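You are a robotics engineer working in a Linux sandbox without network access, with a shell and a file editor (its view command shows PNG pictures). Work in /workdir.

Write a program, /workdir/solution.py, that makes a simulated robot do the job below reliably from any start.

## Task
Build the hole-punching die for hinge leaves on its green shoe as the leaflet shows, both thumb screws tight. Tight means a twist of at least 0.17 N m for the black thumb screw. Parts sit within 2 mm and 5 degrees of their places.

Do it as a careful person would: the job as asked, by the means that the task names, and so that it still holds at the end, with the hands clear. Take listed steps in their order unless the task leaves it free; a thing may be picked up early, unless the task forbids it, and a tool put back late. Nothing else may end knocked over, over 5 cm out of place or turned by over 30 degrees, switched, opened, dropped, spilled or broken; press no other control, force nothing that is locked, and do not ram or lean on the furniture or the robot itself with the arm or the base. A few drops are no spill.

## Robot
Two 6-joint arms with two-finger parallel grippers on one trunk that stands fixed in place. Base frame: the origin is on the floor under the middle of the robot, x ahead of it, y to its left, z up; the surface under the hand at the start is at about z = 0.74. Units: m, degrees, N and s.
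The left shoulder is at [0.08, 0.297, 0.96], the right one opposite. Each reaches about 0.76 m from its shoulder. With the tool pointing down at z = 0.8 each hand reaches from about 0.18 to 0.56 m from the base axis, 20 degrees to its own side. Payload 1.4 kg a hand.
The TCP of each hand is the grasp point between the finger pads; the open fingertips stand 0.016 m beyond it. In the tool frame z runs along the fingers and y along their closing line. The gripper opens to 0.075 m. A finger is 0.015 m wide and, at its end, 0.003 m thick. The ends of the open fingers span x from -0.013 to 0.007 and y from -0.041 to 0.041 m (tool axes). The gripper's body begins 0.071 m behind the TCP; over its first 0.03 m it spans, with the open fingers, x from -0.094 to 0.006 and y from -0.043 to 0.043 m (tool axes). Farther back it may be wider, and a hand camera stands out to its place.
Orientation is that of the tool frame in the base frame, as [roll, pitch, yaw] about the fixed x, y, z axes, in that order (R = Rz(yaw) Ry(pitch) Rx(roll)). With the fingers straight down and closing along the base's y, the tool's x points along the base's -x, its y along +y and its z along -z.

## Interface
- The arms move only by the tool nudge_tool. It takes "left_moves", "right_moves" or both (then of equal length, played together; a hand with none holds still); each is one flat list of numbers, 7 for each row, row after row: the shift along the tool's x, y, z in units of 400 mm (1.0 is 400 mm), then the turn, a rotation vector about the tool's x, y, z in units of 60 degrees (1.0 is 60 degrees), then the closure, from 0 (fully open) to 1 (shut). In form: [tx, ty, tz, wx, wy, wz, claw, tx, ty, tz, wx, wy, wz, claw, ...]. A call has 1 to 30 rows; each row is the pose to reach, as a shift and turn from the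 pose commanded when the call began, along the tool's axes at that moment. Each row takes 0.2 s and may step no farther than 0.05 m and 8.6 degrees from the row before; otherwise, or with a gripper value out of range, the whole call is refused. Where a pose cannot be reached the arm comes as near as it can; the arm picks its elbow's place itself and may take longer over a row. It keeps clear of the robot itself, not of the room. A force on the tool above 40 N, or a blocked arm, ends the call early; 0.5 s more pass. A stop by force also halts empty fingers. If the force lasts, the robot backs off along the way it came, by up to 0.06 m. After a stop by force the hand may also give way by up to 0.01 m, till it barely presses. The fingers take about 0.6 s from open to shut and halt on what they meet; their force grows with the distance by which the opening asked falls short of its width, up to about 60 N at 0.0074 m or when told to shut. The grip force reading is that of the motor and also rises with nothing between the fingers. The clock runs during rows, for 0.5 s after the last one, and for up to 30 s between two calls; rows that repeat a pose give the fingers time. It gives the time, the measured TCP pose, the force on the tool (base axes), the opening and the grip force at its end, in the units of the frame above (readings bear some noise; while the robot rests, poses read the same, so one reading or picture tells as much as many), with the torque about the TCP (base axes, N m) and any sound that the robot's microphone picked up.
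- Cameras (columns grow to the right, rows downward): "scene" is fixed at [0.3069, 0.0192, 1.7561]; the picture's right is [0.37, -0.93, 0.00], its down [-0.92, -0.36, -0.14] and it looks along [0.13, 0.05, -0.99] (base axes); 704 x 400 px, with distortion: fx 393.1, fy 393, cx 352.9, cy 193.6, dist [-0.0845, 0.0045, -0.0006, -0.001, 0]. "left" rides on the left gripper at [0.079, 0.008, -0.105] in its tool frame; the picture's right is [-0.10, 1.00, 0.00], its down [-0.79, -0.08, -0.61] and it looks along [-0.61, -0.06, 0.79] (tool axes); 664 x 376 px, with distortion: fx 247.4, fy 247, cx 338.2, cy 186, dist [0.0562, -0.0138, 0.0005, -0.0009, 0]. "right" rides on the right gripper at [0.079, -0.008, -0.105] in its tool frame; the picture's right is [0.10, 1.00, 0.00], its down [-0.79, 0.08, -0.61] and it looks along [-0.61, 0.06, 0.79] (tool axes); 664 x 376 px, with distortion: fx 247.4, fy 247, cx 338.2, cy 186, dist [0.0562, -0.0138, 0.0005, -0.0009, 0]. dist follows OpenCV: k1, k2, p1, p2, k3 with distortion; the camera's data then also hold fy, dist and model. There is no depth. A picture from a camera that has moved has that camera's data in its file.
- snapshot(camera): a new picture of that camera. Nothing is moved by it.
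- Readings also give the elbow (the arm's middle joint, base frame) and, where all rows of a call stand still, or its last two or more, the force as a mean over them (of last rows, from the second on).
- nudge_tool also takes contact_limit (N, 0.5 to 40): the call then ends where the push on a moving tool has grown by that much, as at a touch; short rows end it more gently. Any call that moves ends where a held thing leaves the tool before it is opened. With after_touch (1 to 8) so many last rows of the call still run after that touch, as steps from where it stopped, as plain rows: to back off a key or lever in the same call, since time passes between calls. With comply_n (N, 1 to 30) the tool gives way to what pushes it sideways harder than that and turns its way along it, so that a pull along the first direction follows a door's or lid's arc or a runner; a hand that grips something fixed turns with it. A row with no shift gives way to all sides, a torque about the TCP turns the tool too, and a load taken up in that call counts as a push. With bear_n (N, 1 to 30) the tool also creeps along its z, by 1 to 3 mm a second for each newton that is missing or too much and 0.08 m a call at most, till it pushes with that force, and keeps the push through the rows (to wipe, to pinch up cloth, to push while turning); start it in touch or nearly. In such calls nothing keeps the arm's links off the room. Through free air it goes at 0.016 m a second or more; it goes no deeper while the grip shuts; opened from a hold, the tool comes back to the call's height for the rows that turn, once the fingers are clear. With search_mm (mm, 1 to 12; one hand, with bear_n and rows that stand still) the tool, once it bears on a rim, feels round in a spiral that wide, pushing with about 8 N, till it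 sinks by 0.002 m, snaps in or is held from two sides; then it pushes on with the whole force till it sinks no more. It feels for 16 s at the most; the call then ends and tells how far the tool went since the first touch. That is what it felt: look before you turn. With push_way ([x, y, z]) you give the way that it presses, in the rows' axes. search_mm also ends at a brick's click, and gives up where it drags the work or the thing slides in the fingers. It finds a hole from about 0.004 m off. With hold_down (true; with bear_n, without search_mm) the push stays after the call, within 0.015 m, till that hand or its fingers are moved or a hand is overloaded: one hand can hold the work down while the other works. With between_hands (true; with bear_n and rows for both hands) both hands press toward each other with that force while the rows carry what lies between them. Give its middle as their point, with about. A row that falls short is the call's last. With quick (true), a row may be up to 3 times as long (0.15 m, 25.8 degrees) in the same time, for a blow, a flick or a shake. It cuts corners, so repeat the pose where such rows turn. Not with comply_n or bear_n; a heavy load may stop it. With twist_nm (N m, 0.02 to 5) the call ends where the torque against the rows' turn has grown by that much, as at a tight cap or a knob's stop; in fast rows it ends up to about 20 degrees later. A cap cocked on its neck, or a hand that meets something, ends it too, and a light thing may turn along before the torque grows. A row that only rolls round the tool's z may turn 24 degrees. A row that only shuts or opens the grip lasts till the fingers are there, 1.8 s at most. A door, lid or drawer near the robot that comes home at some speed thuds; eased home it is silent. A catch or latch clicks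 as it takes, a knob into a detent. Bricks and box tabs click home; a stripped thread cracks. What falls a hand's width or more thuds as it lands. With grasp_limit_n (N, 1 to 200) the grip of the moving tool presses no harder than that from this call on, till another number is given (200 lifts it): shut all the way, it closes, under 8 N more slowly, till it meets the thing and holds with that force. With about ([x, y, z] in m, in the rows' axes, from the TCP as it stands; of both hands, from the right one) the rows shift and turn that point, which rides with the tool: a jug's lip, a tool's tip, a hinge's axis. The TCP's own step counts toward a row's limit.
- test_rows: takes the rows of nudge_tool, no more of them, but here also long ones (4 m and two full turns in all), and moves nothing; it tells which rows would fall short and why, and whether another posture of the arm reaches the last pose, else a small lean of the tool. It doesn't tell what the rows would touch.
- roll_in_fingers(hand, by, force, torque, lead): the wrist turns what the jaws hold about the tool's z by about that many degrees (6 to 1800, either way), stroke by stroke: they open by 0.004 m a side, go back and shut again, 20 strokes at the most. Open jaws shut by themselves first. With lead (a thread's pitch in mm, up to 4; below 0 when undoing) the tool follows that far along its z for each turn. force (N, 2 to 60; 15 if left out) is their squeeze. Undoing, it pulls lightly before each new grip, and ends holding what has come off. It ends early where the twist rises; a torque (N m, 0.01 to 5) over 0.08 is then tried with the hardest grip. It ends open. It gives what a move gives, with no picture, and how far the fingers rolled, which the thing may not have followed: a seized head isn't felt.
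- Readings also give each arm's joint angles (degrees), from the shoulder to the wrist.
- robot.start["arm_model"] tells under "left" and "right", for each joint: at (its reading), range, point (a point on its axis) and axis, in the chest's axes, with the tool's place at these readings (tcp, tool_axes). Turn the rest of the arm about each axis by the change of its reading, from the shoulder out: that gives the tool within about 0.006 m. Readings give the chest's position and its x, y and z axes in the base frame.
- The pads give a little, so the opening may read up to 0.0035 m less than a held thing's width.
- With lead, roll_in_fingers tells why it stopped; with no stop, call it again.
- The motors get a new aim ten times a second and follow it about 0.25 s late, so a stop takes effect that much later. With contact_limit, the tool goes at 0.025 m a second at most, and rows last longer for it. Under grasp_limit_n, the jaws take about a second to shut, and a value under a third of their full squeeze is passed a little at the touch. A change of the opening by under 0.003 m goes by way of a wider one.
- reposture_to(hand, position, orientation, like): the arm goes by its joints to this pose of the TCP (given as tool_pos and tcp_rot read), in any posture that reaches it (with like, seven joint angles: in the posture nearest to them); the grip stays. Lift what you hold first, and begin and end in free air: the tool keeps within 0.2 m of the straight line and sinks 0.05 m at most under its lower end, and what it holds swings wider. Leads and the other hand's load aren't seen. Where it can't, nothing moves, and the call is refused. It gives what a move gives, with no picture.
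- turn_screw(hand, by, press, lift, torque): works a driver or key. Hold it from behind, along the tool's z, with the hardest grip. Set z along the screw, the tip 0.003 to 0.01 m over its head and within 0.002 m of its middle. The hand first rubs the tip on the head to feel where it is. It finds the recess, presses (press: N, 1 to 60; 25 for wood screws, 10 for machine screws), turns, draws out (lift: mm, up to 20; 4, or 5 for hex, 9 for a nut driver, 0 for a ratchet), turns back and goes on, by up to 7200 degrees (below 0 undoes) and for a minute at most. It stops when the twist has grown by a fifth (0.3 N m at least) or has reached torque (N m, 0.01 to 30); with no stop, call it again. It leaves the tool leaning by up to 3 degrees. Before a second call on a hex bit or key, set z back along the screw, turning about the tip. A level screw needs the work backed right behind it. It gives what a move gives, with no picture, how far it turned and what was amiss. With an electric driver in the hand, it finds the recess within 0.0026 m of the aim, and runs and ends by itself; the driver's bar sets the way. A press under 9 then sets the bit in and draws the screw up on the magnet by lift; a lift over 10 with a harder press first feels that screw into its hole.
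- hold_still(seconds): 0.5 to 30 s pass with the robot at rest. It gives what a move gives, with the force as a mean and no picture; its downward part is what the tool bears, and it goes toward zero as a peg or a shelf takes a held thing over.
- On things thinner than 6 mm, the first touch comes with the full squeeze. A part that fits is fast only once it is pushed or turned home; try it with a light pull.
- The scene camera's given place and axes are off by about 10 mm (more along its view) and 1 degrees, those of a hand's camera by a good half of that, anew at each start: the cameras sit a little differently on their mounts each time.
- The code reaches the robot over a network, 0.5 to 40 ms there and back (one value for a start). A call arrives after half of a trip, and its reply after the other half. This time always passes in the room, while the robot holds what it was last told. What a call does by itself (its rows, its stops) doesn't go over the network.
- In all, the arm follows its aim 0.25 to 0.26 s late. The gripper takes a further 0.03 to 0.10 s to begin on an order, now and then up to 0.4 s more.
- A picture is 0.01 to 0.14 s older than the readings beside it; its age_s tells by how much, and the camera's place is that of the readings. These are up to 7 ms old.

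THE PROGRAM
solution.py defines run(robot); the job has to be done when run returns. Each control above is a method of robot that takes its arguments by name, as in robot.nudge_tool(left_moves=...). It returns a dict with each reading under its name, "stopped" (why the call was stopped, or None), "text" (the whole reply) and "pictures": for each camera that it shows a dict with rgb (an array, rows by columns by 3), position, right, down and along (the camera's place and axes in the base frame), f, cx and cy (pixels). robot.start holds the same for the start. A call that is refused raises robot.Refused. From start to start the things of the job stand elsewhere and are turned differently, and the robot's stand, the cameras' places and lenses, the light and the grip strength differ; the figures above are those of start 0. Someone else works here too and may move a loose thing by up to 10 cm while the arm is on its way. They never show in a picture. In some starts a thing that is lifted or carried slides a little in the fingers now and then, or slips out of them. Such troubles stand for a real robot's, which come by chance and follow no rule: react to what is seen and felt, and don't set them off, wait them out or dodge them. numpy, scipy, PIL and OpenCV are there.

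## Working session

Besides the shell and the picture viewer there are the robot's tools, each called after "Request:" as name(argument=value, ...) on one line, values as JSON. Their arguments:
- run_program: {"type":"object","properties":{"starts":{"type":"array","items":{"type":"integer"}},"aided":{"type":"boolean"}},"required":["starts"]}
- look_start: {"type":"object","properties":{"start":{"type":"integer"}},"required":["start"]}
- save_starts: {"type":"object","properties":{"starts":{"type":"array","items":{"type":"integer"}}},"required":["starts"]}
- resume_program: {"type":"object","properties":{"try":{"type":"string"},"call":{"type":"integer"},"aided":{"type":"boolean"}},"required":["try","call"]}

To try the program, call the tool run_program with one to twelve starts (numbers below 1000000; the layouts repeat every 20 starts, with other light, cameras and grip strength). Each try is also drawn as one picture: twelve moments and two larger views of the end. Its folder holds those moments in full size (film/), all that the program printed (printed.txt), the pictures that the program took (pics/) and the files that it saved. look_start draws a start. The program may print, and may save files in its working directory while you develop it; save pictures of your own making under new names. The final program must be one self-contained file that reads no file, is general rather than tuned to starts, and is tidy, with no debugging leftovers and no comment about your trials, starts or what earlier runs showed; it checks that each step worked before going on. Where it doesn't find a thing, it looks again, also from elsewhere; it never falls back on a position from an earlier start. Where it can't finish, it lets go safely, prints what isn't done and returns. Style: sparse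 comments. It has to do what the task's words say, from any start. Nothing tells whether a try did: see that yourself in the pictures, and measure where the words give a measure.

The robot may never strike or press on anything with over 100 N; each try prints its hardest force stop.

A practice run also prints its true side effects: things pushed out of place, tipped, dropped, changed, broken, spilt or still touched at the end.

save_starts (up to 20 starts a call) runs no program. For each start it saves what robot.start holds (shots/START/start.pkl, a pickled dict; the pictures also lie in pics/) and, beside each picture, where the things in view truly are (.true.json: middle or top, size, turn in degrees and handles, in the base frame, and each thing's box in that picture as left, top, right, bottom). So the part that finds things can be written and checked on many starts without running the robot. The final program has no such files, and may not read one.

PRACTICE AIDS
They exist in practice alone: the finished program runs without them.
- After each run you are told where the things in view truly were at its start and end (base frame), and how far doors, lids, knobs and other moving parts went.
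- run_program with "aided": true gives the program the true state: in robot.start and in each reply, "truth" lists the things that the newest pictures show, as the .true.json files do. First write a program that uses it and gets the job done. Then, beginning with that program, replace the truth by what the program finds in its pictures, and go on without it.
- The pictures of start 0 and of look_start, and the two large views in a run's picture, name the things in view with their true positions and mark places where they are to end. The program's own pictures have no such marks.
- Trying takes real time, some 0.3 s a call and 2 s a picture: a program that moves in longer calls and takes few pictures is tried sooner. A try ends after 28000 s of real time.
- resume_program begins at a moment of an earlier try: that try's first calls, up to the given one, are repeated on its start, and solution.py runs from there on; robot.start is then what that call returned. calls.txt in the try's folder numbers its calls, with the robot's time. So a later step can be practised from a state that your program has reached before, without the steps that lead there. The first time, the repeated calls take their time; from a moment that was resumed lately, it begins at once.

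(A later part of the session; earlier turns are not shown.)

```bash
cd /workdir; cat src/e_plan.py
```

```text
# ---------------------------------------------------------------- planning

def finger_points():
    """Points on the back of one finger, in its own frame."""
    points = []
    for z in (16, 12, 7, 1, -6, -14, -23, -33, -45, -58, -71):
        back, thick = np.interp(z, (-71, -10.5, 16), (-84, -30, -7)), np.interp(z, (-71, -10.5, 16), (33, 7.8, 2.8))
        points += [(x, thick, z) for x in np.linspace(back, 6, int((6 - back) / 9) + 2)] + [(back, 0, z), (6, 0, z)]
    return np.array(points) * MM


FINGER_POINTS = finger_points()
HAND_POINTS = MM * np.vstack([corners(np.linspace(-94, 8, 8), np.linspace(-45, 45, 7), (-70,)),
                              corners((-94, 8), np.linspace(-48, 48, 7), (-88, -106, -125, -150)),
                              corners((-60, -26), (-48, 48), (-100, -150)), corners((20, 35, 50), (-14, 14), (-103,)),
                              corners((66, 83, 100), (-24, -8, 8, 24), (-95, -126)),
                              corners((-85, -44, 0, 35), (-35, 0, 35), (-175, -215))])
ARM_SPHERES = np.array([(0, 0, 0), (-10, 0, -45), (0, 0, -90), (-70, 0, -90), (85, 0, -115), (0, 0, -166), (-44, 0, -166)]) * MM
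ARM_RADII = np.array([20, 40, 50, 50, 30, 45, 40, 40, 40, 40, 40]) * MM
ARM_GAP = .04
NO_WAY = 1e3


def both_fingers(opening):
    points = FINGER_POINTS + [0, opening / 2, 0]
    return np.vstack([points, points * [1, -1, 1]])


def placed(points, p, R):
    return points.astype(np.float32) @ R.swapaxes(-1, -2).astype(np.float32) + p[..., None, :].astype(np.float32)


def depth_in(relief, X, margin):
    """How far each set of points must rise to clear the things by this margin."""
    return (relief.height(X, margin) - X[..., 2]).max(-1)


def spheres(side, q, p, R):
    """Centres of spheres that cover hand, wrist and forearm."""
    hand = placed(ARM_SPHERES, p, R)
    out = yawed(-side * q[..., 0])[..., 0]
    upper, last = (np.sin(a * DEG)[..., None] * out + np.cos(a * DEG)[..., None] * UP for a in (q[..., 1], q[..., 1:4].sum(-1)))
    elbow, wrist = np.array([.06, .3 * side, .96]) + .02 * out + .264 * upper, hand[..., -1, :] - .074 * last
    return np.concatenate([hand] + [(wrist + (elbow - wrist) * t)[..., None, :] for t in (0, .25, .5, .75)], -2)


def spheres_along(arm, path):
    poses = [forward(arm.side, q)[:2] for q in path]
    return spheres(arm.side, np.array(path), np.array([p for p, _ in poses]), np.array([R for _, R in poses]))


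def gap_between(many, others):
    """For each pose of one arm, the least gap to any of the poses of the other."""
    radii = np.tile(ARM_RADII, len(others))
    return (norm(many[:, :, None] - others.reshape(-1, 3), axis=-1) - ARM_RADII[:, None] - radii).min((1, 2))


def trunk_room(centres):
    """Roughly how far wrist and camera stay from the trunk."""
    wrist, camera = centres[..., 6, :], centres[..., 4, :]
    return np.minimum(np.hypot(wrist[..., 0] - .12, np.maximum(wrist[..., 2] - .97, 0) * .6) - .125,
                      np.hypot(camera[..., 0] - .09, np.maximum(.88 - camera[..., 2], 0)) - .06)


def posture_cost(arm, p, R, lift):
    """How awkward tool poses are for an arm, which must also rise by lift."""
    q = inverse(arm.side, p, R)
    room = np.minimum(joint_room(q), joint_room(inverse(arm.side, p + lift * UP, R)))
    q = np.nan_to_num(q)
    trunk = trunk_room(spheres(arm.side, q, p, R))
    tilt = lean(-R[..., 2])
    cost = (tilt / 35) ** 2 * (1 + (R[..., 2, 0] > 0)) + (q[..., 5] / 90) ** 2 + (np.maximum(16 - room, 0) / 6) ** 2
    cost += (np.maximum(58 - q[..., 2], 0) / 14) ** 2
    cost += np.maximum(.015 - trunk, 0) * 100 + np.maximum(-arm.side * p[..., 1], 0) * 5
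    return np.where((room > 4) & (trunk > -.03), cost, NO_WAY)


class Grasps:
    """Ways to hold a part: tool poses in its frame, each of which may be spun about its z."""

    def __init__(self, p, R, cost, spins):
        self.p, self.R, self.cost, self.spins = p, R, cost, yawed(spins)

    @classmethod
    def of_kind(cls, kind):
        shape = SHAPES[kind]
        if shape.round:
            widest = shape.pieces[(shape.pieces[:, ::2] == shape.radius).all(1)][0]
            bearing_line = np.outer(np.arange(widest[1], widest[3], .5 * MM), UP)
            options = [(tool_axes(0, tilt), UP * (shape.height - depth * MM), tip, 0) for tilt in np.arange(-135, 136, 7.5)
                       for depth in (-6, -4, -2, 0, 2, 5, 8, 12) for tip in ((-1, 0, 8), (-4.5, 0, 13.5), (3.5, 0, 13.5))]
        else:
            bearing_line = corners((0,), np.arange(-80, 80, 2) * MM, np.arange(1, shape.height / MM, 2) * MM)
            options = [(turned(1, roll) @ tool_axes(90, tilt), np.array([0, along, rise + abs(roll) * .4]) * MM,
                        (-.5 + 6.5 * np.sign(tilt), 0, 16), (along / 14) ** 2 + abs(roll) / 2)
                       for tilt in np.arange(-30, 46, 7.5) for along in range(-60, 61, 15) for rise in (2, 4) for roll in (-20, -10, 0, 10, 20)]
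        R = np.array([o[0] for o in options])
        p = np.array([point - turn @ tip * MM for turn, point, tip, _ in options])
        x, _, z = np.moveaxis((bearing_line - p[:, None]) @ R / MM, -1, 0)
        inset = np.minimum(np.minimum(6 - x, 16 - z), (x + 7 + .87 * (16 - z)) * .75)
        contact = (np.clip(inset / 2 + .5, 0, 1) * (z > -12)).sum(1) * (.5 if shape.round else .25)
        cost = np.array([o[3] for o in options]) + (12 / np.maximum(contact, 1)) ** 2
        good = contact > 4.2
        return cls(p[good], R[good], cost[good], np.arange(0, 360, 10 if shape.round else 180))

    @classmethod
    def in_hand(cls, body):
        return cls((-body.p @ body.R)[None], body.R.T[None], np.zeros(1), np.arange(0, 360, 5 if body.shape.round else 180))

    def only(self, chosen):
        return Grasps(self.p[chosen], self.R[chosen], self.cost[chosen], bearing(self.spins[..., 0]))

    def at(self, p, R):
        """Tool poses for every grasp and spin."""
        turn = (R @ self.spins)[None]
        return p + apply(turn, self.p[:, None]), turn @ self.R[:, None]


def width_of(shape):
    return 2 * shape.radius if shape.round else shape.width


class Station:
    """A pose at which a part is taken or left, with the cost of each way of holding it there."""

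    def __init__(self, world, body, p, R, lift, taking):
        self.world, self.body, self.p, self.R, self.lift, self.taking = world, body, p, R, lift, taking
        others = world.lying(but=body)
        middle = p + R @ body.shape.centre
        self.near = Relief(others, middle, (.13, .17), MM)
        self.far = Relief(others, middle, (.3, .3), 3 * MM)
        for solid in body.shape.solids:
            self.far.add(solid, p, R)
        self.gaps = (7 * MM, 3 * MM) if taking else (4 * MM, 2 * MM)

    def crowding(self, p, R):
        """The cost of nearness to other things, and the gap that the fingers should leave beside the part."""
        X = placed(HAND_POINTS, p, R)
        room = -depth_in(self.far, X, 6 * MM)
        cost = np.where(room > 2 * MM, np.maximum(.015 - room, 0) * 150 + (depth_in(self.far, X, 15 * MM) > 0), NO_WAY)
        best, gaps = np.full(len(p), NO_WAY), np.full(len(p), self.gaps[0])
        for gap, extra in zip(self.gaps, (0, 1.5)):
            k = np.flatnonzero((cost < NO_WAY) & (best > extra))
            X = placed(both_fingers(width_of(self.body.shape) + 2 * gap), p[k], R[k])
            room = -depth_in(self.near, X, MM)
            own = np.where(room > .4 * MM, extra + np.maximum(2 * MM - room, 0) * 500, NO_WAY)
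            own += sum(weight * (depth_in(self.near, X, margin * MM) > 0) for margin, weight in ((2, 2), (4, 1), (8, .4)))
            gaps[k[own < best[k]]] = gap
            best[k] = np.minimum(best[k], own)
        return cost + best, gaps

    def opening(self, p, R):
        return width_of(self.body.shape) + 2 * self.crowding(p[None], R[None])[1][0]

    def costs(self, grasps):
        """Cost by arm, grasp and spin."""
        p, R = grasps.at(self.p, self.R)
        total = np.full((2, *p.shape[:2]), NO_WAY)
        level = abs(R[..., 2, 1]) < (.3 if self.body.shape.round else .6 if self.taking else .06)
        usable = level & (R[..., 2, 2] < -.35) & (self.near.height(p) < p[..., 2] + 12 * MM)
        p, R = p[usable], R[usable]
        posture = np.array([posture_cost(arm, p, R, self.lift) for arm in self.world.arms])
        reached = posture.min(0) < NO_WAY
        posture[:, reached] += self.crowding(p[reached], R[reached])[0] + (R[reached, 2, 1] / .15) ** 2 * self.body.shape.round
        total[:, usable] = np.minimum(posture, NO_WAY)
        return total


def outer_points(arm):
    opening = max(arm.state.opening, (1 - arm.claw) * FULL_OPENING)
    points = [HAND_POINTS, both_fingers(opening)]
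    if arm.held:
        shape = arm.held.shape
        points.append(np.vstack([shape.points, shape.lines[:, :3]]) @ arm.held.R.T + arm.held.p)
    return np.vstack(points)


def raised(arm, relief, p, R):
    """The lowest point above p, within reach, from which the hand and its load are free to move."""
    rise = depth_in(relief, placed(outer_points(arm), p, R), 15 * MM) + 12 * MM
    rises = np.linspace(np.clip(rise, 0, .2), 0, 12)
    reached = joint_room(inverse(arm.side, p + np.outer(rises, UP), np.tile(R, (12, 1, 1)))) > 3
    return p + UP * rises[reached.argmax()] * reached.any()


def between(corners_of_path, step=5.):
    path = []
    for a, b in zip(corners_of_path, corners_of_path[1:]):
        count = int(abs(b - a).max() / step) + 1
        path += [a + (b - a) * (k + 1) / count for k in range(count)]
    return path


def crossing(arm, relief, start, goal):
    """Joint readings that lead over the things from one raised pose to another."""
    points, best = outer_points(arm), None
    lower = min(start[0][2], goal[0][2])
    for rise in (0, .025, .05, .08, .12, .17):
        for back in (0, .7) if rise else (0,):
            ends = []
            for p, R in (start, goal):
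                up = max(lower + rise - p[2], 0)
                ends += [(p, R), (p + up * (UP - back * unit((p - arm.shoulder) * [1, 1, 0])), R)]
            if min(joint_room(inverse(arm.side, *pose)) for pose in ends[1::2]) < 3 and rise:
                continue
            turns = [arm.joints_for(*ends[k]).q for k in (0, 1, 3, 2)]
            samples = between(turns, 1.5)
            p, R = (np.array(x) for x in zip(*(arm.tool(State(q, arm.state.lag, 0, arm.weight()))[:2] for q in samples)))
            depth = depth_in(relief, placed(points, p, R), 12 * MM) + 9 * MM
            trunk = trunk_room(spheres(arm.side, np.array(samples), p, R))
            cost = np.maximum(depth, 0).sum() * 10 + np.maximum(min(trunk[0], trunk[-1], 0) - trunk, 0).sum()
            if best is None or cost < best[0]:
                best = cost, between(turns[:2]) + between(turns[1:3], 6.5) + between(turns[2:]), depth.max()
            if cost == 0:
                return best[1]
    if best[2] > 8 * MM:
        raise Trouble('there is no free way')
    return best[1]


def in_sight(world, eye, targets, hands, ignore=()):
    """The share of the target points that nothing hides."""
    seen = np.ones(len(targets), bool)
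    solids = [(solid, *b.pose()[:2]) for b in world.bodies if b not in ignore for solid in b.shape.solids]
    for solid, p, R in solids + hands:
        seen &= ~solid.hides((eye - p) @ R, (targets - p) @ R, -.3 * MM)
    return seen.mean()


def vantages(arm, relief, target, best_elevation, best_distance):
    """Tool poses from which the arm's camera sees a point past its fingers, with their costs."""
    heading, elevation, distance, aside, above = (a.ravel() for a in np.meshgrid(
        np.arange(-120, 121, 15), (25, 35, 45, 55, 70), (.15, .19, .24, .3, .36), (-35, 0, 35), (14, 27)))
    R = tool_axes(heading + aside, 52.4 + above - elevation)
    eyes = target - distance[:, None] * (yawed(heading) @ turned(1, elevation))[..., 0]
    p = eyes - R @ arm.mount[0]
    cost = posture_cost(arm, p, R, 0) * .3 + abs(distance - best_distance) * 20 + abs(aside) / 100
    cost += ((elevation - best_elevation) / 25) ** 2
    C = apply((R @ arm.mount[1]).swapaxes(1, 2), target - eyes)
    k = np.flatnonzero((cost < 100) & (abs(C[:, 1] / C[:, 2]) < .6))
    k = k[depth_in(relief, placed(outer_points(arm), p[k], R[k]), 24 * MM) < -.02]
    centres = spheres(arm.side, inverse(arm.side, p[k], R[k]), p[k], R[k])
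    free = trunk_room(centres) > .01
    return p[k][free], R[k][free], eyes[k][free], cost[k][free], centres[free]
```

```bash
cd /workdir; sed -n 1,340p src/f_job.py
```

```text
# ---------------------------------------------------------------- the job

# Kind, its places along the shoe (mm), the height of its foot there (mm), and the kind that guides it in.
STEPS = [('dowel', (46, -46), -17, 'shoe'), ('die plate', (0,), 0, 'dowel'), ('bush', (0, 26, -26), 0, 'die plate'),
         ('pillar', (72, -72), -17, 'shoe'), ('spring', (72, -72), 0, 'pillar'), ('punch plate', (0,), 46, 'pillar'),
         ('punch', (0, 26, -26), 23.3, 'punch plate'), ('top plate', (0,), 56, 'pillar'), ('screw', (46, -46), 56, 'top plate')]
# Poses of the left hand (point, heading, tilt); the right hand's are their mirror images.
PARK = ((.27, .40, .98), 10, 0)
SURVEY = [((.27, .37, .95), 5, -12), ((.46, .38, .93), 0, 0), ((.41, .20, .95), 40, 0), ((.45, .12, .93), -20, 0),
          ((.36, .22, .95), -60, 0), ((.30, .10, .95), -20, -12)]
PATCHES = corners((.66, .27, .47), (.42, .21, 0, -.21, -.42), (TABLE,))
SEEN = .3
HOP = 10
SCREW_HOME = 51 * MM
TIGHT = .28


def mirrored(arm, pose, shift=0):
    point, heading, tilt = pose
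    return (np.array(point) + shift) * [1, arm.side, 1], tool_axes(heading * arm.side, tilt)


class Place:
    """Where a part can rest: on a point of a base, to which it sinks from the top of its guides."""

    def __init__(self, base, point, turn=EYE, guides=()):
        self.base, self.point, self.turn, self.guides = base, np.array(point), turn, guides

    def home(self):
        return self.base.point(*self.point), self.base.R @ self.turn

    def tops(self):
        p = self.home()[0]
        return np.array([g.point(z=g.shape.height) if g.shape.round else g.point(*self.point[:2], g.shape.height)
                         for g in self.guides] or [p])

    def entry(self):
        tops = self.tops()
        if len(tops) == 2:
            return np.r_[tops[:, :2].mean(0), tops[:, 2].max()], yawed(wrap(bearing(tops[0] - tops[1]) - 90, 180))
        return tops[0], self.home()[1]

    def station(self, body):
        p, R = self.home()
        return Station(body.world, body, p, R, self.entry()[0][2] - p[2] + .015, False)

    def offset(self, body):
        """Shift and yaw of a part from the entry."""
        (p, R, _), (top, turn) = body.pose(), self.entry()
        return np.r_[(p - top)[:2], wrap(bearing(R[:, 0]) - bearing(turn[:, 0]), 180) * DEG * (not body.shape.round)]


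def stands_for(body):
    """Places where a part can be put down for a while: on the tray, in the rack or on a clear spot of the table."""
    world, shape = body.world, body.shape
    relief = Relief(world.lying(but=body))
    shoe, rack, tray = (world.all(kind)[0] for kind in ('shoe', 'rack', 'tray'))
    if not shape.round:
        places = [Place(tray, (x * MM, 0, 0)) for x in range(-80, 81, 20)]
        return [s for s in places if relief.height(placed(shape.lines[:, :3], *s.home()), .015).max() < tray.p[2] + 3 * MM]
    places = [Place(rack, hole, guides=[rack]) for hole in holes_for(shape)]
    places = [s for s in places if relief.height(s.home()[0], .012) < rack.p[2] + 3 * MM]
    turns = [EYE] if shape.even and shape.radius > shape.height / 5 else []
    if lean(body.pose()[1][:, 2]) > 30 or body.holder:
        turns += list(yawed(np.arange(0, 180 if shape.even else 360, 45)) @ turned(1, shape.lying))
    spots = corners(np.arange(.26, .6, .02), np.arange(-.4, .41, .02), (TABLE,))
    spots = spots[relief.height(spots, shape.reach + .025) < TABLE + MM]
    for _ in range(4):
        if len(spots):
            spot = spots[np.hypot(spots[:, 0] - .4, abs(spots[:, 1]) - .18).argmin()]
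            spots = spots[norm(spots - spot, axis=1) > .11]
            places += [Place(shoe, (spot + shape.resting(R) - shoe.p) @ shoe.R, R) for R in turns]
    return places


class Hunt:
    """Guesses at how far a hole lies from where it is seen (shift and yaw). Each miss rules some of them out."""

    def __init__(self, random, span):
        self.span = span
        self.guesses = random.normal(size=(300, 3)) * [.7 * MM, .7 * MM, .4 * DEG * (span > 0)]
        self.weights = np.ones(300)
        self.aim = np.zeros(3)

    def distance(self, a, b):
        d = abs(a - b)
        return np.hypot(d[..., 0] + self.span * d[..., 2], d[..., 1])

    def chance(self, offset):
        return np.exp(-(self.distance(offset[..., None, :], self.guesses) / MM) ** 3)

    def missed(self, offset):
        self.weights *= 1 - .8 * self.chance(offset)
        self.aim = self.guesses[(self.chance(self.guesses) @ self.weights).argmax()]


def carrying(body, p, R, like):
    """The tool pose near the orientation like that brings the held body to a pose."""
    if body.shape.round:
        turn = rot(swing(like @ body.R[:, 2], R[:, 2])) @ like
    else:
        turn = R @ yawed(180 * ((like @ body.R)[:, 1] @ R[:, 1] < 0)) @ body.R.T
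    return p - turn @ body.p, turn


class Job:
    def __init__(self, robot):
        self.robot, self.world = robot, World()
        self.arms = [Arm(robot, self.world, name) for name in ('left', 'right')]
        self.grasps = {kind: Grasps.of_kind(kind) for kind, *_ in STEPS}
        self.shoe = None
        self.traces = []
        self.setbacks, self.patience = 0, 40

    def other(self, arm):
        return self.arms[arm is self.arms[0]]

    # Going about

    def relief(self, floor=.04):
        return Relief(self.world.lying(), floor=TABLE + floor)

    def regain(self, arm):
        """Lifts an arm whose commanded pose is not known, and gives it a known one."""
        if arm.adrift:
            p, R, _ = arm.tool()
            top = raised(arm, self.relief(), p, R)
            if top[2] > p[2] + .005:
                arm.follow(arm.line((top, R, .015)), 0)
            arm.reposture(arm.rest(arm.state.q))

    def route(self, arm, p, R):
        relief, (p0, R0, _) = self.relief(), arm.tool()
        start, goal = (raised(arm, relief, p0, R0), R0), (raised(arm, relief, p, R), R)
        return arm.line((*start, .02)) + crossing(arm, relief, start, goal) + arm.line((p, R, .02), state=arm.joints_for(*goal))

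    def gap(self, arm, path):
        other = self.other(arm)
        return gap_between(spheres_along(arm, path), spheres_along(other, [other.state.q])).min()

    def travel(self, arm, p, R, onward=()):
        """Takes a hand over the things to a pose, with the other arm out of its way there and onward."""
        self.regain(arm)
        path = self.route(arm, p, R)
        if self.gap(arm, path + list(onward)) < ARM_GAP:
            self.park(self.other(arm))
        arm.follow(path, 2)

    def park(self, arm):
        self.regain(arm)
        arm.follow(self.route(arm, *mirrored(arm, PARK)), 0)

    def rise(self, arm):
        p, R, _ = arm.tool()
        arm.follow(arm.line((raised(arm, self.relief(), p, R), R, .012)), 2)

    def lower(self, arm, p, R):
        """Brings a hand straight down to a pose, anew while it ends too far off."""
        trim = np.zeros(6)
        for _ in range(4):
            trim = trim + .7 * arm.follow(arm.approach(p, R), 2, trim).clip(-.6, .6)
            miss = arm.tool()[0] - p
            dev('print', '   lower', miss / MM)  # DEV
            if norm(miss[:2]) < 2 * MM and -2 * MM < miss[2] < 1.2 * MM:
                return

    # Seeing

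    def look(self, arms, focus=None):
        """Takes in a picture from each of these hands. Returns the best share seen of the focus, which is fitted last."""
        views = [arm.look() for arm in arms]
        for view in views:
            self.world.fit([view], [b for b in self.world.bodies if b is not focus])
        if focus:
            self.world.fit(views, [focus])
        dev('views', views, focus)  # DEV
        return max(view.shares.get(focus, 0) for view in views)

    def sweep(self, shift):
        """Pictures of the whole table from both hands."""
        views = []
        for arm in self.arms:
            own = []
            for pose in SURVEY:
                arm.follow(between([arm.state.q, arm.joints_for(*mirrored(arm, pose, shift)).q], 6.5), 2)
                own.append(arm.look())
            arm.follow(between([arm.state.q, arm.joints_for(*mirrored(arm, PARK)).q], 6.5), 0)
            arm.calibrate_mount(own)
            views += own
        return sorted(views, key=lambda view: -colour_match('shoe', view.image[:int(view.gripper_row):4, ::4]).sum())

    def survey(self):
        for arm in self.arms:
            arm.reposture(arm.joints_for(*mirrored(arm, PARK)).q)
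        for shift in ((0, 0, 0), (-.03, .04, .03), (-.01, -.03, .05)):
            views = self.sweep(np.array(shift))
            if self.find_fixture('shoe', views, np.arange(-30, 31, 6)):
                yaw = bearing(self.world.all('shoe')[0].R[:, 0])
                if all([self.find_fixture(kind, views, yaws) for kind, yaws in
                        (('rack', [yaw]), ('tray', [yaw]), ('leaflet', np.arange(-28, 29, 4)))]):
                    break
        else:
            raise Trouble('the shoe, the rack, the tray and the leaflet are not all to be seen')
        self.shoe = self.world.all('shoe')[0]
        self.find_parts(Search(self.world, views))
        self.seek()

    def find_fixture(self, kind, views, yaws):
        """The shoe, which sets the frame, is first sought in single views, as the arms' errors are not yet known."""
        first = kind == 'shoe'
        for chosen in [[view] for view in views[:3]] if first else [views]:
            found = [] if self.world.all(kind) else Search(self.world, chosen).fixture(kind, yaws)
            dev('print', kind, [f[0] for f in found[:2]])  # DEV
            if found and found[0][0] > .15:
                self.world.add(kind, *found[0][2:], *(([25, 25, .01], [.01, .01, 3]) if first else ([2, 2, .3], .3)))
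                self.refit(views)
        return bool(self.world.all(kind))

    def refit(self, views):
        for view in views:
            view.arm.wander(np.full(6, 10.))
            self.world.fit([view], self.world.bodies)
        for arm in self.arms:
            arm.wander(np.full(6, 10.))

    def missing(self):
        return [kind for kind, places, *_ in STEPS for _ in places[len(self.world.all(kind)):]]

    def find_parts(self, search):
        """Adds the missing parts that a search finds. A faint find is left for a closer look."""
        known = len(self.world.bodies)
        search.parts(self.missing())
        if len(self.world.bodies) > known:
            self.refit(search.views)
        for body in self.world.bodies[known:]:
            share = max(view.shares.get(body, 0) for view in search.views)
            dev('print', ' found', body, body.score, sorted(view.shares.get(body, 0) for view in search.views)[-3:])  # DEV
            if share > .48:
                self.settle(body)
            elif (share > SEEN or len(search.views) > 4) and not self.world.doubted(body.kind, body.p):
                self.lose(body)
            else:
                self.world.doubt(body)
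        dev('views', search.views, None)  # DEV

    def seek(self, kind=None):
        """Looks from nearby for the missing parts, or for one of a kind: where any was lost, then all over the table."""
        patches = list(PATCHES)
        for _ in range(2 * len(PATCHES)):
            if not any(kind in (k, None) for k in self.missing()) or not (self.traces or patches):
                break
            middle, count = (self.traces.pop(0), 4) if self.traces else (patches.pop(0), 2)
            dev('print', 'SEEK', self.missing(), middle)  # DEV
            views = self.peer(middle, count)
            self.refit(views)
            self.find_parts(Search(self.world, views, middle, (.14, .15)))
        self.traces.clear()

    def peer(self, target, count):
        """Pictures of a patch from several sides."""
        options = [(arm, *option) for arm in self.arms for option in zip(*vantages(arm, self.relief(.08), target, 55, .26)[:4])]
        ways = np.array([unit(eye - target) for *_, eye, _ in options])
        cost = np.array([cost + 2 * (1 - in_sight(self.world, eye, target[None] + .02 * UP, [])) if cost < 5 else cost + 2
                         for *_, eye, cost in options])
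        views = []
        for _ in range(min(3 * count, len(options))):
            k = cost.argmin()
            arm, p, R = options[k][:3]
            cost += 4 * np.exp(8 * (ways @ ways[k] - 1))
            if len(views) < count and arm.allows([arm.joints_for(p, R).q]):
                self.travel(arm, p, R)
                views.append(arm.look())
        return views

    def settle(self, body):
        """Takes in that a round part stands in the rack, or stands or lies on what is under it."""
        shape = body.shape
        if not shape.round:
            return
        for rack in self.world.all('rack'):
            for hole in holes_for(shape):
                if lean(body.R[:, 2]) < 20 and norm((rack.point(*hole) - body.p) * [1, 1, .5]) < 5 * MM:
                    body.loosen([.5, .5, 3], .5)
                    return body.tie(rack, hole, [.8, .8, .2], 4)
        middle = body.point(*shape.centre)
        floor = Relief([b for b in self.world.lying() if not b.shape.round], middle, (.02, .02), MM).height(middle)
        for angle in (0, shape.lying, 180):
            height = floor + (turned(1, angle) @ shape.centre + shape.resting(turned(1, angle)))[2]
            if abs(lean(body.R[:, 2]) - angle) < 9 and abs(middle[2] - height) < 4 * MM:
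                body.loosen([.5, .5, 2], 2)
                body.rest_at(height, angle)

    def watch(self, worker, targets, path):
        """Brings the other hand to where its camera sees the work from the side. Tells whether there is such a place."""
        arm, target = self.other(worker), targets.mean(0)
        self.regain(arm)
        p, R, eyes, cost, centres = vantages(arm, self.relief(), target, 30, .15)
        own, now = worker.camera()[0] - target, arm.camera()
        across = lambda eye: 3 * (unit(eye - target) @ unit(own)) ** 2
        hands = worker.solids(State(path[-1], worker.state.lag, worker.state.opening, np.zeros(3)))
        sight = lambda eye: in_sight(self.world, eye, targets, hands, [worker.held])
        C = (target - now[0]) @ now[1]
        if (norm(C) < .27 and abs(C[0]) < .8 * C[2] and -.6 < C[1] / C[2] < 0 and across(now[0]) < 1.3
                and self.gap(worker, path) > ARM_GAP and sight(now[0]) > .6 and not self.setbacks):
            return True
        cost = self.shaken(cost + across(eyes) + NO_WAY * (gap_between(centres, spheres_along(worker, path)) < ARM_GAP + .01))
        best = [k for k in np.argsort(cost)[:30] if cost[k] < NO_WAY]
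        for k in sorted(best, key=lambda k: cost[k] + 6 * (1 - sight(eyes[k])))[:6]:
            try:
                route = self.route(arm, p[k], R[k])
            except Trouble:
                continue
            if self.gap(arm, route) > ARM_GAP and arm.allows(route[-1:]):
                arm.follow(route, 2)
                return True
        return False

    # Taking

    def take(self, body, arm, grasp):
        """Picks up a part with the tool at the given pose in the part's frame."""
        pose = lambda: (body.point(*grasp[0]), body.R @ grasp[1])
        p, R = pose()
        opening = Station(self.world, body, body.p, body.R, 0, True).opening(p, R)
        arm.set_opening(opening)
        self.travel(arm, raised(arm, self.relief(), p, R), R, [arm.joints_for(p, R).q])
        body.loosen([1.5, 1.5, .1], [.1, .1, 1])
        if self.look([arm], body) < SEEN:
            raise self.lose(body)
        self.lower(arm, *pose())
        self.look([arm], body)
        arm.grip(0)
        dev('print', '   grip', arm.state.opening / MM)  # DEV
        if not arm.spans(body):
            arm.grip(max(opening, arm.state.opening + 6 * MM))
            self.rise(arm)
            raise self.lose(body)
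        body.pass_to(arm)
```

```bash
cd /workdir; sed -n 341,700p src/f_job.py
```

```text
        arm.held = body
        body.centre_in_hand()

    def lose(self, body):
        self.traces.append(body.point(*body.shape.centre) * [1, 1, 0] + (TABLE + .01) * UP)
        self.world.doubt(body)
        return Trouble(f'the {body.kind} is not where it should be')

    def check_load(self, arm):
        body = arm.held
        if not arm.spans(body):
            body.pass_to(None)
            arm.held = None
            raise self.lose(body)

    # Putting

    def sight_load(self, arm, eyes, shift, turn):
        """Finds how the part lies in the fingers, allowing for more and more of a slide."""
        self.check_load(arm)
        for scale in (1, 3):
            arm.held.loosen([shift * scale, .1, shift * scale], [.2, turn * scale, .2])
            if self.look(eyes, arm.held) > SEEN + .1:
                return

    def put(self, arm, place):
        """Sets the held part into a place and lets go. Returns the hands that see it."""
        body = arm.held
        for _ in range(2):
            like = self.attitude(arm, place)
            top, turn = place.entry()
            hover = carrying(body, top + .015 * UP, turn, like)
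            onward = [arm.joints_for(*pose).q for pose in (hover, carrying(body, *place.home(), like))]
            self.travel(arm, *hover, onward)
            ring = circle(0, 0, 0, .008, 6)[:, :3] + 2 * MM * UP
            eyes = [arm] + [self.other(arm)] * self.watch(arm, (place.tops()[:, None] + ring).reshape(-1, 3), onward[::-1])
            self.sight_load(arm, eyes, 2, 4)
            p, R = carrying(body, *place.home(), like)
            if norm(p - arm.tool(State(onward[1], arm.state.lag, 0, arm.weight()))[0]) < 5 * MM:
                break
        if place.guides:
            self.insert(arm, place, like, eyes)
        else:
            arm.bear(arm.approach(*carrying(body, top - 2.5 * MM * UP, turn, like)))
            arm.ease()
        self.check_load(arm)
        self.let_go(arm)
        return eyes

    def insert(self, arm, place, like, eyes):
        """Lowers the held part onto its guides again and again till it goes in, and pushes it home."""
        body, tops = arm.held, place.tops()
        hunt, trim = Hunt(self.world.random, norm(tops[0] - tops[-1]) / 2), np.zeros(3)
        for _ in range(16):
            (top, turn), aim = place.entry(), hunt.aim + trim
            pose = lambda p, up: carrying(body, p + aim * [1, 1, 0] + up * UP, rot(aim * UP) @ turn, like)
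            depth = lambda: top[2] - body.point()[2]
            arm.bear(arm.approach(*pose(top, -2.5 * MM)))
            landed = place.offset(body)
            dev('print', '   landed', landed / [MM, MM, DEG], depth() / MM, 'aim', hunt.aim / [MM, MM, DEG])  # DEV
            trim += .7 * (hunt.aim - landed)
            if depth() < 3.5 * MM and hunt.distance(landed, hunt.aim) > 1.8 * MM:
                continue
            arm.press(4 if body.shape.round else 2.5)
            dev('print', '   pressed', place.offset(body) / [MM, MM, DEG], depth() / MM, arm.felt)  # DEV
            if depth() > 3.5 * MM:
                home = place.home()[0]
                arm.bear(arm.line((*pose(home, -3 * MM), 5 * MM)), 1.5)
                arm.press(7)
                dev('print', '   pushed', (body.point() - home) / MM, arm.felt)  # DEV
                if depth() > max(.75 * (top - home)[2], (top - home)[2] - 4 * MM):
                    return arm.ease()
            arm.ease()
            self.sight_load(arm, eyes, .5, 1.5)
            dev('print', '   seen', place.offset(body) / [MM, MM, DEG], depth() / MM)  # DEV
            hunt.missed(place.offset(body))
        self.rise(arm)
        raise Trouble(f'the {body.kind} does not go in')

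    def let_go(self, arm):
        body = arm.held
        opening = Station(self.world, body, *body.pose()[:2], 0, False).opening(*arm.tool()[:2])
        body.pass_to(None)
        arm.held = None
        arm.grip(opening)
        self.rise(arm)

    def seat(self, arm, place):
        body = arm.held
        eyes = self.put(arm, place)
        if not body.shape.round and body.R[:, 1] @ self.shoe.R[:, 1] < 0:
            body.R = body.R @ yawed(180)
        body.loosen(4, 4)
        body.tie(place.base, place.point, [.7, .7, 2], 1.5)
        share = self.look(eyes, body)
        miss = body.p - place.home()[0]
        dev('print', '   left at', miss / MM, lean(body.R[:, 2]))  # DEV
        if share < SEEN:
            raise self.lose(body)
        if norm(miss[:2]) > 3 * MM or miss[2] > 2 * MM:
            raise Trouble(f'the {body.kind} is not home')
        body.tie(place.base, place.point, [.7, .7, .3], 1)
        body.seat = place

    def put_down(self, arm, place):
        body = arm.held
        eyes = self.put(arm, place)
        body.loosen(2, 3)
        if self.look(eyes, body) < SEEN:
            raise self.lose(body)
        self.settle(body)

    # Tightening

    def swing_about(self, screw):
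        """The hand, its grasp of a screw, and the spins through which it can turn it clockwise."""
        grasps, home = self.grasps['screw'], self.shoe.point(*screw.seat.point[:2], SCREW_HOME)
        cost = self.shaken(Station(self.world, screw, home, EYE, .02, True).costs(grasps)) + grasps.cost[:, None]
        options = []
        for span in (12, 9, 6, 3):
            worst = np.max([np.roll(cost, -k, 2) for k in range(span + 1)], 0)
            options += [(worst.flat[k] + 60 / span, span, *np.unravel_index(k, worst.shape)) for k in np.argsort(worst, None)[:5]]
        for cost, span, a, i, j in sorted(options):
            arm, spins = self.arms[a], np.linspace(j + span, j, 2 * span + 1) * 10
            grasp = [(turn @ grasps.p[i], turn @ grasps.R[i]) for turn in yawed(spins)]
            self.regain(arm)
            if cost < NO_WAY and arm.allows([arm.joints_for(home + p, R).q for p, R in grasp[::span]]):
                dev('print', 'SWING', a, cost, span, lean(-grasps.R[i][:, 2]))  # DEV
                return arm, grasp
        raise Trouble('the hands find no way to turn the screw')

    def tighten(self, screw):
        """Turns a screw stroke by stroke till the fingers slip on it at a twist that is high enough."""
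        arm, grasp = self.swing_about(screw)
        poses = lambda: [(screw.p + p, R, .05) for p, R in grasp]
        opening, (p, R, _) = width_of(screw.shape) + 14 * MM, poses()[0]
        arm.set_opening(opening)
        self.travel(arm, p + .02 * UP, R, arm.line(*poses())[::4])
        self.sight_screw(arm, screw)
        self.lower(arm, *poses()[0][:2])
        arm.bear(arm.line(*poses()[1:]))
        idle, twists = arm.twist, []
        for _ in range(480 // len(grasp)):
            arm.follow(arm.line(*poses()[::-1]), 2)
            self.sight_screw(arm, screw)
            arm.grip(0, min(32 + 10 * sum(t > .4 * TIGHT for t in twists[:-1]), 60))
            if not arm.spans(screw):
                arm.grip(opening)
                raise Trouble('the fingers missed the screw')
            arm.bear(arm.line(*poses()[1:]), 3)
            twists.append(arm.twist - idle)
            dev('print', '   stroke', (screw.p - self.shoe.p) @ self.shoe.R / MM, twists[-1], arm.felt)  # DEV
            arm.ease()
            arm.grip(opening)
            if len(twists) > 1 and min(twists[-2:]) > TIGHT:
                break
        self.rise(arm)
        self.sight_screw(arm, screw)
        screw.tight = min(twists[-2:]) > TIGHT and screw.p[2] - self.shoe.p[2] < SCREW_HOME + 2 * MM
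        if not screw.tight:
            raise Trouble('the screw does not come tight')

    def sight_screw(self, arm, screw):
        screw.loosen([.2, .2, .6], .2)
        if self.look([arm], screw) < SEEN:
            raise self.lose(screw)

    # Planning

    def shaken(self, cost):
        """After setbacks, chance has a say, so that another way is tried."""
        return cost + self.world.random.random(cost.shape) * min(self.setbacks, 3) * 1.5

    def attitude(self, arm, place):
        """The best orientation of the tool for leaving the held part at a place."""
        grasps = Grasps.in_hand(arm.held)
        cost = self.shaken(place.station(arm.held).costs(grasps)[self.arms.index(arm), 0])
        p, R = (x[0] for x in grasps.at(*place.home()))
        for k in np.argsort(cost)[:12]:
            if cost[k] < NO_WAY and arm.allows([arm.joints_for(p[k], R[k]).q]):
                return R[k]
        raise Trouble(f'the hand finds no way to put the {arm.held.kind} down')

    def leaving(self, body, place, grasps):
        """Cost by arm and grasp of leaving a part at a place."""
        return place.station(body).costs(grasps).min(2) + grasps.cost

    def ways_on(self, body, seat):
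        """Each stand with the cost by arm and grasp of leaving the part there, and of what then remains to do."""
        grasps = self.grasps[body.kind]
        onward = self.leaving(body, seat, grasps) if seat else 0
        ways = [(stand, self.leaving(body, stand, grasps)) for stand in stands_for(body)]
        return [(stand, cost, (cost + onward).min() + HOP) for stand, cost in ways]

    def fetch(self, bodies, seat):
        """Takes up the part that is easiest to bring to the seat, by way of a stand if need be. Returns the hand or None."""
        grasps = self.grasps[bodies[0].kind]
        taking = np.array([Station(self.world, body, body.p, body.R, .03, True).costs(grasps) for body in bodies])
        onward = np.array([self.leaving(body, seat, grasps) if seat else np.full(taking.shape[1:3], NO_WAY) for body in bodies])
        cost = taking + onward[..., None]
        for k, body in enumerate(bodies):
            if taking[k].min() + HOP + 6 < min(cost.min(), NO_WAY):
                for _, there, remaining in self.ways_on(body, seat):
                    cost[k] = np.minimum(cost[k], taking[k] + there[..., None] + remaining)
        cost += self.shaken(np.zeros((len(bodies), 2, 1, cost.shape[3]))) + self.shaken(np.zeros((cost.shape[2], 1))) / 2
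        for _ in range(30):
            k, a, i, j = np.unravel_index(cost.argmin(), cost.shape)
            if cost.min() >= NO_WAY:
                break
            body, arm, grasp = bodies[k], self.arms[a], (grasps.spins[j] @ grasps.p[i], grasps.spins[j] @ grasps.R[i])
            self.regain(arm)
            if arm.allows([arm.joints_for(body.point(*grasp[0]), body.R @ grasp[1]).q]):
                dev('print', 'TAKE', body, 'arm', a, 'cost', cost.min(), taking[k, a, i, j], 'tilt', lean(-(body.R @ grasp[1])[:, 2]))  # DEV
                self.take(body, arm, grasp)
                return arm
            cost[k, a, abs(grasps.R - grasps.R[i]).max((1, 2)) < .01, j] = NO_WAY
        return None

    def deliver(self, arm, seat):
        """Brings the held part to the seat, or to a stand from which that is easier."""
        body, grasps, a = arm.held, Grasps.in_hand(arm.held), self.arms.index(arm)
        best = self.leaving(body, seat, grasps)[a, 0] + 4 * self.setbacks if seat else NO_WAY, seat
        if best[0] > HOP + 6:
            for stand, _, remaining in self.ways_on(body, seat):
                if remaining < best[0]:
                    best = min(best, (self.leaving(body, stand, grasps)[a, 0] + remaining, stand), key=lambda way: way[0])
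        dev('print', ' PUT cost', best[0], best[1] is seat or best[1].home()[0], body)  # DEV
        if best[0] >= NO_WAY:
            raise Trouble(f'there is no place for the {body.kind} in the hand')
        (self.seat if best[1] is seat else self.put_down)(arm, best[1])

    def loose(self, kind=None):
        return [b for b in self.world.lying() if kind in (b.kind, None) and b.kind not in FIXTURES and not b.seat]

    def clear(self, bodies):
        """Moves aside what hems in these parts or, if there are none, the plate that may cover one."""
        if bodies:
            gap = lambda other: min(solid.distance((b.point(*b.shape.centre) - other.p) @ other.R) for b in bodies for solid in other.shape.solids)
            hindering = sorted([b for b in self.loose() if b not in bodies and gap(b) < .05], key=gap)
        else:
            hindering = [b for b in self.loose() if not b.shape.round and lean(b.R[:, 2]) > 1]
        for body in hindering:
            spot = body.p.copy()
            arm = self.fetch([body], None)
            if arm:
                self.traces.append(spot)
                return self.deliver(arm, None)
        raise Trouble('it cannot be reached' if bodies else 'it is not to be seen')

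    def advance(self):
        """Does the next move of the job."""
        if not self.open_seats():
            return self.tighten(next(b for b in self.world.all('screw') if not b.tight))
        kind, y, height, guide = self.open_seats()[0]
        guides = [g for g in self.world.all(guide) if not (SHAPES[kind].round and g.shape.round) or g.seat.point[1] == y * MM]
        seat = Place(self.shoe, np.array([0, y, height]) * MM, guides=guides)
        for arm in self.arms:
            if arm.held:
                self.check_load(arm)
                self.regain(arm)
                return self.deliver(arm, seat if arm.held.kind == kind else None)
        if self.traces or not self.loose(kind):
            self.seek(kind)
        bodies = self.loose(kind)
        in_the_way = [b for b in bodies if b.point(*b.shape.centre)[2] > SHOE_TOP and (abs(b.p - self.shoe.p)[:2] < [.04, .098]).all()]
        if not bodies or not self.fetch(in_the_way or bodies, seat):
            self.clear(in_the_way or bodies)

    def open_seats(self):
        """The kinds, heights, guides and places of the parts that are not yet in, in the leaflet's order."""
        filled = {(b.kind, round(b.seat.point[1] / MM)) for b in self.world.bodies if b.seat}
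        return [(kind, y, height, guide) for kind, places, height, guide in STEPS for y in places if (kind, y) not in filled]

    def undone(self):
        slack = [f'tightening the screw at {b.seat.point[1] / MM:.0f} mm' for b in self.world.all('screw') if b.seat and not b.tight]
        return [f'the {kind} at {y} mm' for kind, y, *_ in self.open_seats()] + slack

    def build(self):
        self.survey()
        dev('checkpoint', self, 'survey')  # DEV
        while self.undone():
            before, self.setbacks = self.undone(), 0
            for _ in range(24):
                try:
                    self.advance()
                except (Trouble, self.robot.Refused) as trouble:
                    dev('print', 'TROUBLE', trouble)  # DEV
                    self.setbacks += 1
                    self.patience -= 1
                    if self.setbacks > 9 or not self.patience:
                        raise Trouble(str(trouble))
                if self.undone() != before:
                    dev('checkpoint', self, before[0][4:].replace('tening the ', ''))  # DEV
                    break
            else:
                raise Trouble('moving it about does not help')

    def retire(self):
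        """Puts down what is still held, and takes the hands away."""
        for arm in self.arms:
            for step in (lambda: arm.held and self.deliver(arm, None), lambda: arm.held and self.drop_off(arm), lambda: self.park(arm)):
                try:
                    step()
                except (Trouble, self.robot.Refused) as trouble:
                    print(f'The {arm.name} hand: {trouble}.')

    def drop_off(self, arm):
        """Lowers the held part onto whatever lies under it."""
        self.regain(arm)
        p, R, _ = arm.tool()
        arm.bear(arm.line((p + depth_in(self.relief(0), placed(outer_points(arm), p, R), 0) * UP, R, .01)))
        self.let_go(arm)


def run(robot):
    job = Job(robot)
    try:
        job.build()
        print('The die is built and both screws are tight.')
    except (Trouble, robot.Refused) as trouble:
        print(f'Stopped: {trouble}. Not done: {", ".join(job.undone())}.')
    job.retire()
```

View /workdir/start0/pics/000_scene.png

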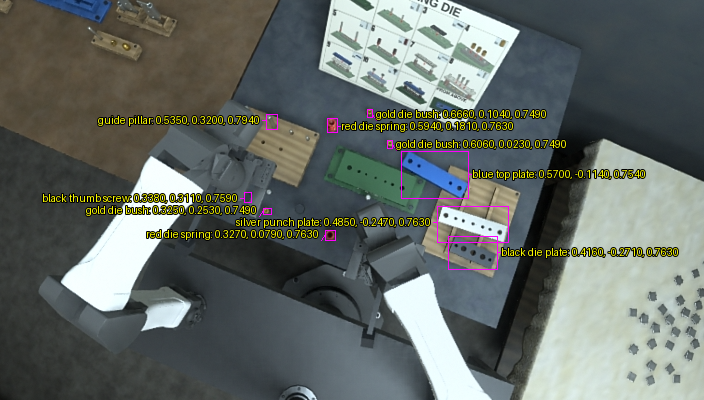

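```bash
cd /workdir; cat w/s.sh; cat w/map.py; cat w/ck.py; ls runs | tail -30; cat w/land.py; free -m; df -h /workdir | tail -1; du -sh runs
```

```text
#!/bin/bash
# short summary of a run
for r in "$@"; do echo "== $r"; awk '/landed/{n++} /lower/{m++} /TAKE/{c=c" "$(NF-3)} /SEEK/{s++} /TROUBLE|Error|^END|Stopped|hand:/{printf "\n  !%s\n", substr($0,1,150)} /checkpoint/{gsub(/:/,"",$0); printf "%s%s[L%d G%d%s%s] ", $2, ($3=="plate"?"P":""), n, m, c, (s?" S"s:""); n=0; m=0; c=""; s=0}' /workdir/runs/$r/out.txt | grep -v '^$'; done
import sys; sys.path.insert(0,'/workdir/lib'); sys.path.insert(0,'/workdir/w')
from dbg import *
import json,glob
def layout(i):
    T={}
    for f in glob.glob(f'/workdir/shots/{i}/pics/*.true.json'):
        for t in json.load(open(f))['things']: T[t['name'],tuple(t['centre'])]=t
    return list(T.values())
COL={'pillar':(120,120,120),'dowel':(160,160,160),'spring':(255,0,0),'bush':(220,170,0),'punch':(0,160,160),'screw':(0,0,0),'die plate':(40,40,40),'punch plate':(190,190,200),'top plate':(0,0,255)}
if __name__=='__main__':
  ims=[]
  for i in range(20):
    T=layout(i); im=np.full((260,400,3),255,np.uint8); S=400
    px=lambda x,y:(int(200-y*S),int(260-(x-.15)*S))
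    pil=min([t['centre'] for t in T if t['name']=='guide pillar'],key=lambda c:c[1]); sh=np.array([pil[0]-.03,pil[1]-.295])
    def box(c,hx,hy,col,yaw=0,th=1):
        P=(corners((-hx,hx),(-hy,hy),(0,))[[0,1,3,2]]@yawed(yaw).T)[:,:2]+c[:2]
        cv2.polylines(im,[np.array([px(*p) for p in P])],True,col,th)
    box(sh,.04,.098,(0,160,0)); box(sh,.05,.125,(0,160,0)); box(sh+[-.02,.283],.075,.105,(160,100,0)); box(sh+[-.056,-.266],.11,.095,(160,100,0))
    for t in T:
        k=NAMES.get(t['name']); c=np.array(t['centre'])
        if k is None: print(i,t); continue
        if 'plate' in k: box(c,t['size'][0]/2,t['size'][1]/2,COL[k],t['yaw'],1+(t['tilt']>0))
        else: cv2.circle(im,px(*c[:2]),max(2,int(SHAPES[k].radius*S)),COL[k],-1 if t['tilt']<3 else 1)
        if t['tilt']>0: cv2.putText(im,str(t['tilt']),px(*c[:2]),0,.4,(255,0,255))
    cv2.putText(im,f'{i} n={len(T)}',(3,14),0,.5,(0,0,0)); cv2.rectangle(im,(0,0),(399,259),(0,0,0))
    ims.append(im)
  grid(ims,4)
import sys; sys.path.insert(0,'/workdir/lib')
from dbg import *
def load_ck(run,n):
    n,job=pickle.load(open(f'/workdir/runs/{run}/ck_{n}.pkl','rb'))
    for b in job.world.bodies: b.shape=SHAPES[b.kind]
    job.grasps={kind: Grasps.of_kind(kind) for kind, *_ in STEPS}
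    return job
017_start25
017_start29
017_start31
017_start33
017_start36
017_start38
017_start39
018_start0
019_start0
019_start5
020_start5
021_start5
022_start4
022_start5
023_start1
023_start13
023_start18
023_start19
023_start4
023_start7
024_start1
024_start7
025_start7
026_start1
026_start4
026_start5
026_start7
027_start4
027_start5
027_start7
import sys; sys.path.insert(0,'/workdir/w')
from cmds import *
np.set_printoptions(formatter={'float':lambda x:'%5.2f'%x})
for c in calls(sys.argv[1]):
    if float(sys.argv[2])<=c['t']<=float(sys.argv[3]) and 9<=len(c['c'])<=13 and (c['c'][-1]==c['c'][-3]).all() :
        side=c['side']; tip,_,pts,ax=forward(side,c['q']); J=jacobian(tip,pts,ax)*1000
        print('%4.0f'%c['t'],'q',c['q'].round(),'lead',c['c'][-1]-c['q'],'travel',c['c'][-1]-c['c'][-8],'Fz',c['f'][2])
print('Jx',J[0],'Jy',J[1],'Jz',J[2])
               total        used        free      shared  buff/cache   available
Mem:            3984         346        3225          13         641        3638
Swap:              0           0           0
/dev/vda        252G  4.8G   77G   6% /
3.2G	runs
```

```bash
cd /workdir; ls -t w | head -20; ls runs/027_start4; grep -l "lstsq" w/*.py; cat runs/027_start4/out.txt | head -70
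```

```text
o1.txt
o2.txt
x3.py
src_023
x2.py
sv.py
sv_021_start5.pkl
sv_019_start0.pkl
sv_023_start7.pkl
sv_023_start4.pkl
sv_023_start19.pkl
sv_023_start18.pkl
sv_023_start13.pkl
sv_023_start1.pkl
sv_017_start39.pkl
sv_017_start38.pkl
sv_017_start36.pkl
sv_017_start33.pkl
sv_017_start31.pkl
sv_017_start29.pkl
calls.txt
film
film.png
out.txt
pics
printed.txt
solution.py
w/e1.py
w/err2.py
w/finger2.py
[534.4 -73.7 780.1] [ 25.4  52.4  75.3  25.5  89.9   0.1]
0 mean [ -0.0   0.6  -0.7] sd [  0.6   1.0   0.2] tan [ -0.3   0.1   0.5  -0.2   2.4  -0.2  -0.3   0.1   1.8   2.1]
1 mean [  0.0   1.4  -0.7] sd [  0.7   0.7   0.3] tan [  0.2   1.6   2.3   1.4   1.1   0.2   1.6   1.4   2.0   2.0]
2 mean [ -0.1   0.8  -0.5] sd [  0.8   1.0   0.2] tan [  0.8   0.5  -0.6   1.1  -0.3   2.6   1.9  -0.4   0.4   1.9]
3 mean [  0.1   0.4  -0.7] sd [  0.3   0.8   0.3] tan [  1.4   0.1  -0.8   0.3   2.1  -0.1   0.0  -0.2   0.6   0.4]
4 mean [ -0.5  -0.7  -0.7] sd [  0.5   0.4   0.4] tan [ -0.6  -0.7  -0.1  -0.5  -0.6  -0.3  -1.0  -1.6  -1.1  -0.4]
5 mean [ -0.2   0.9  -0.6] sd [  0.6   0.9   0.3] tan [  1.1   0.5  -0.2   0.6   2.4   0.5   0.2   1.0   0.2   2.4]
```

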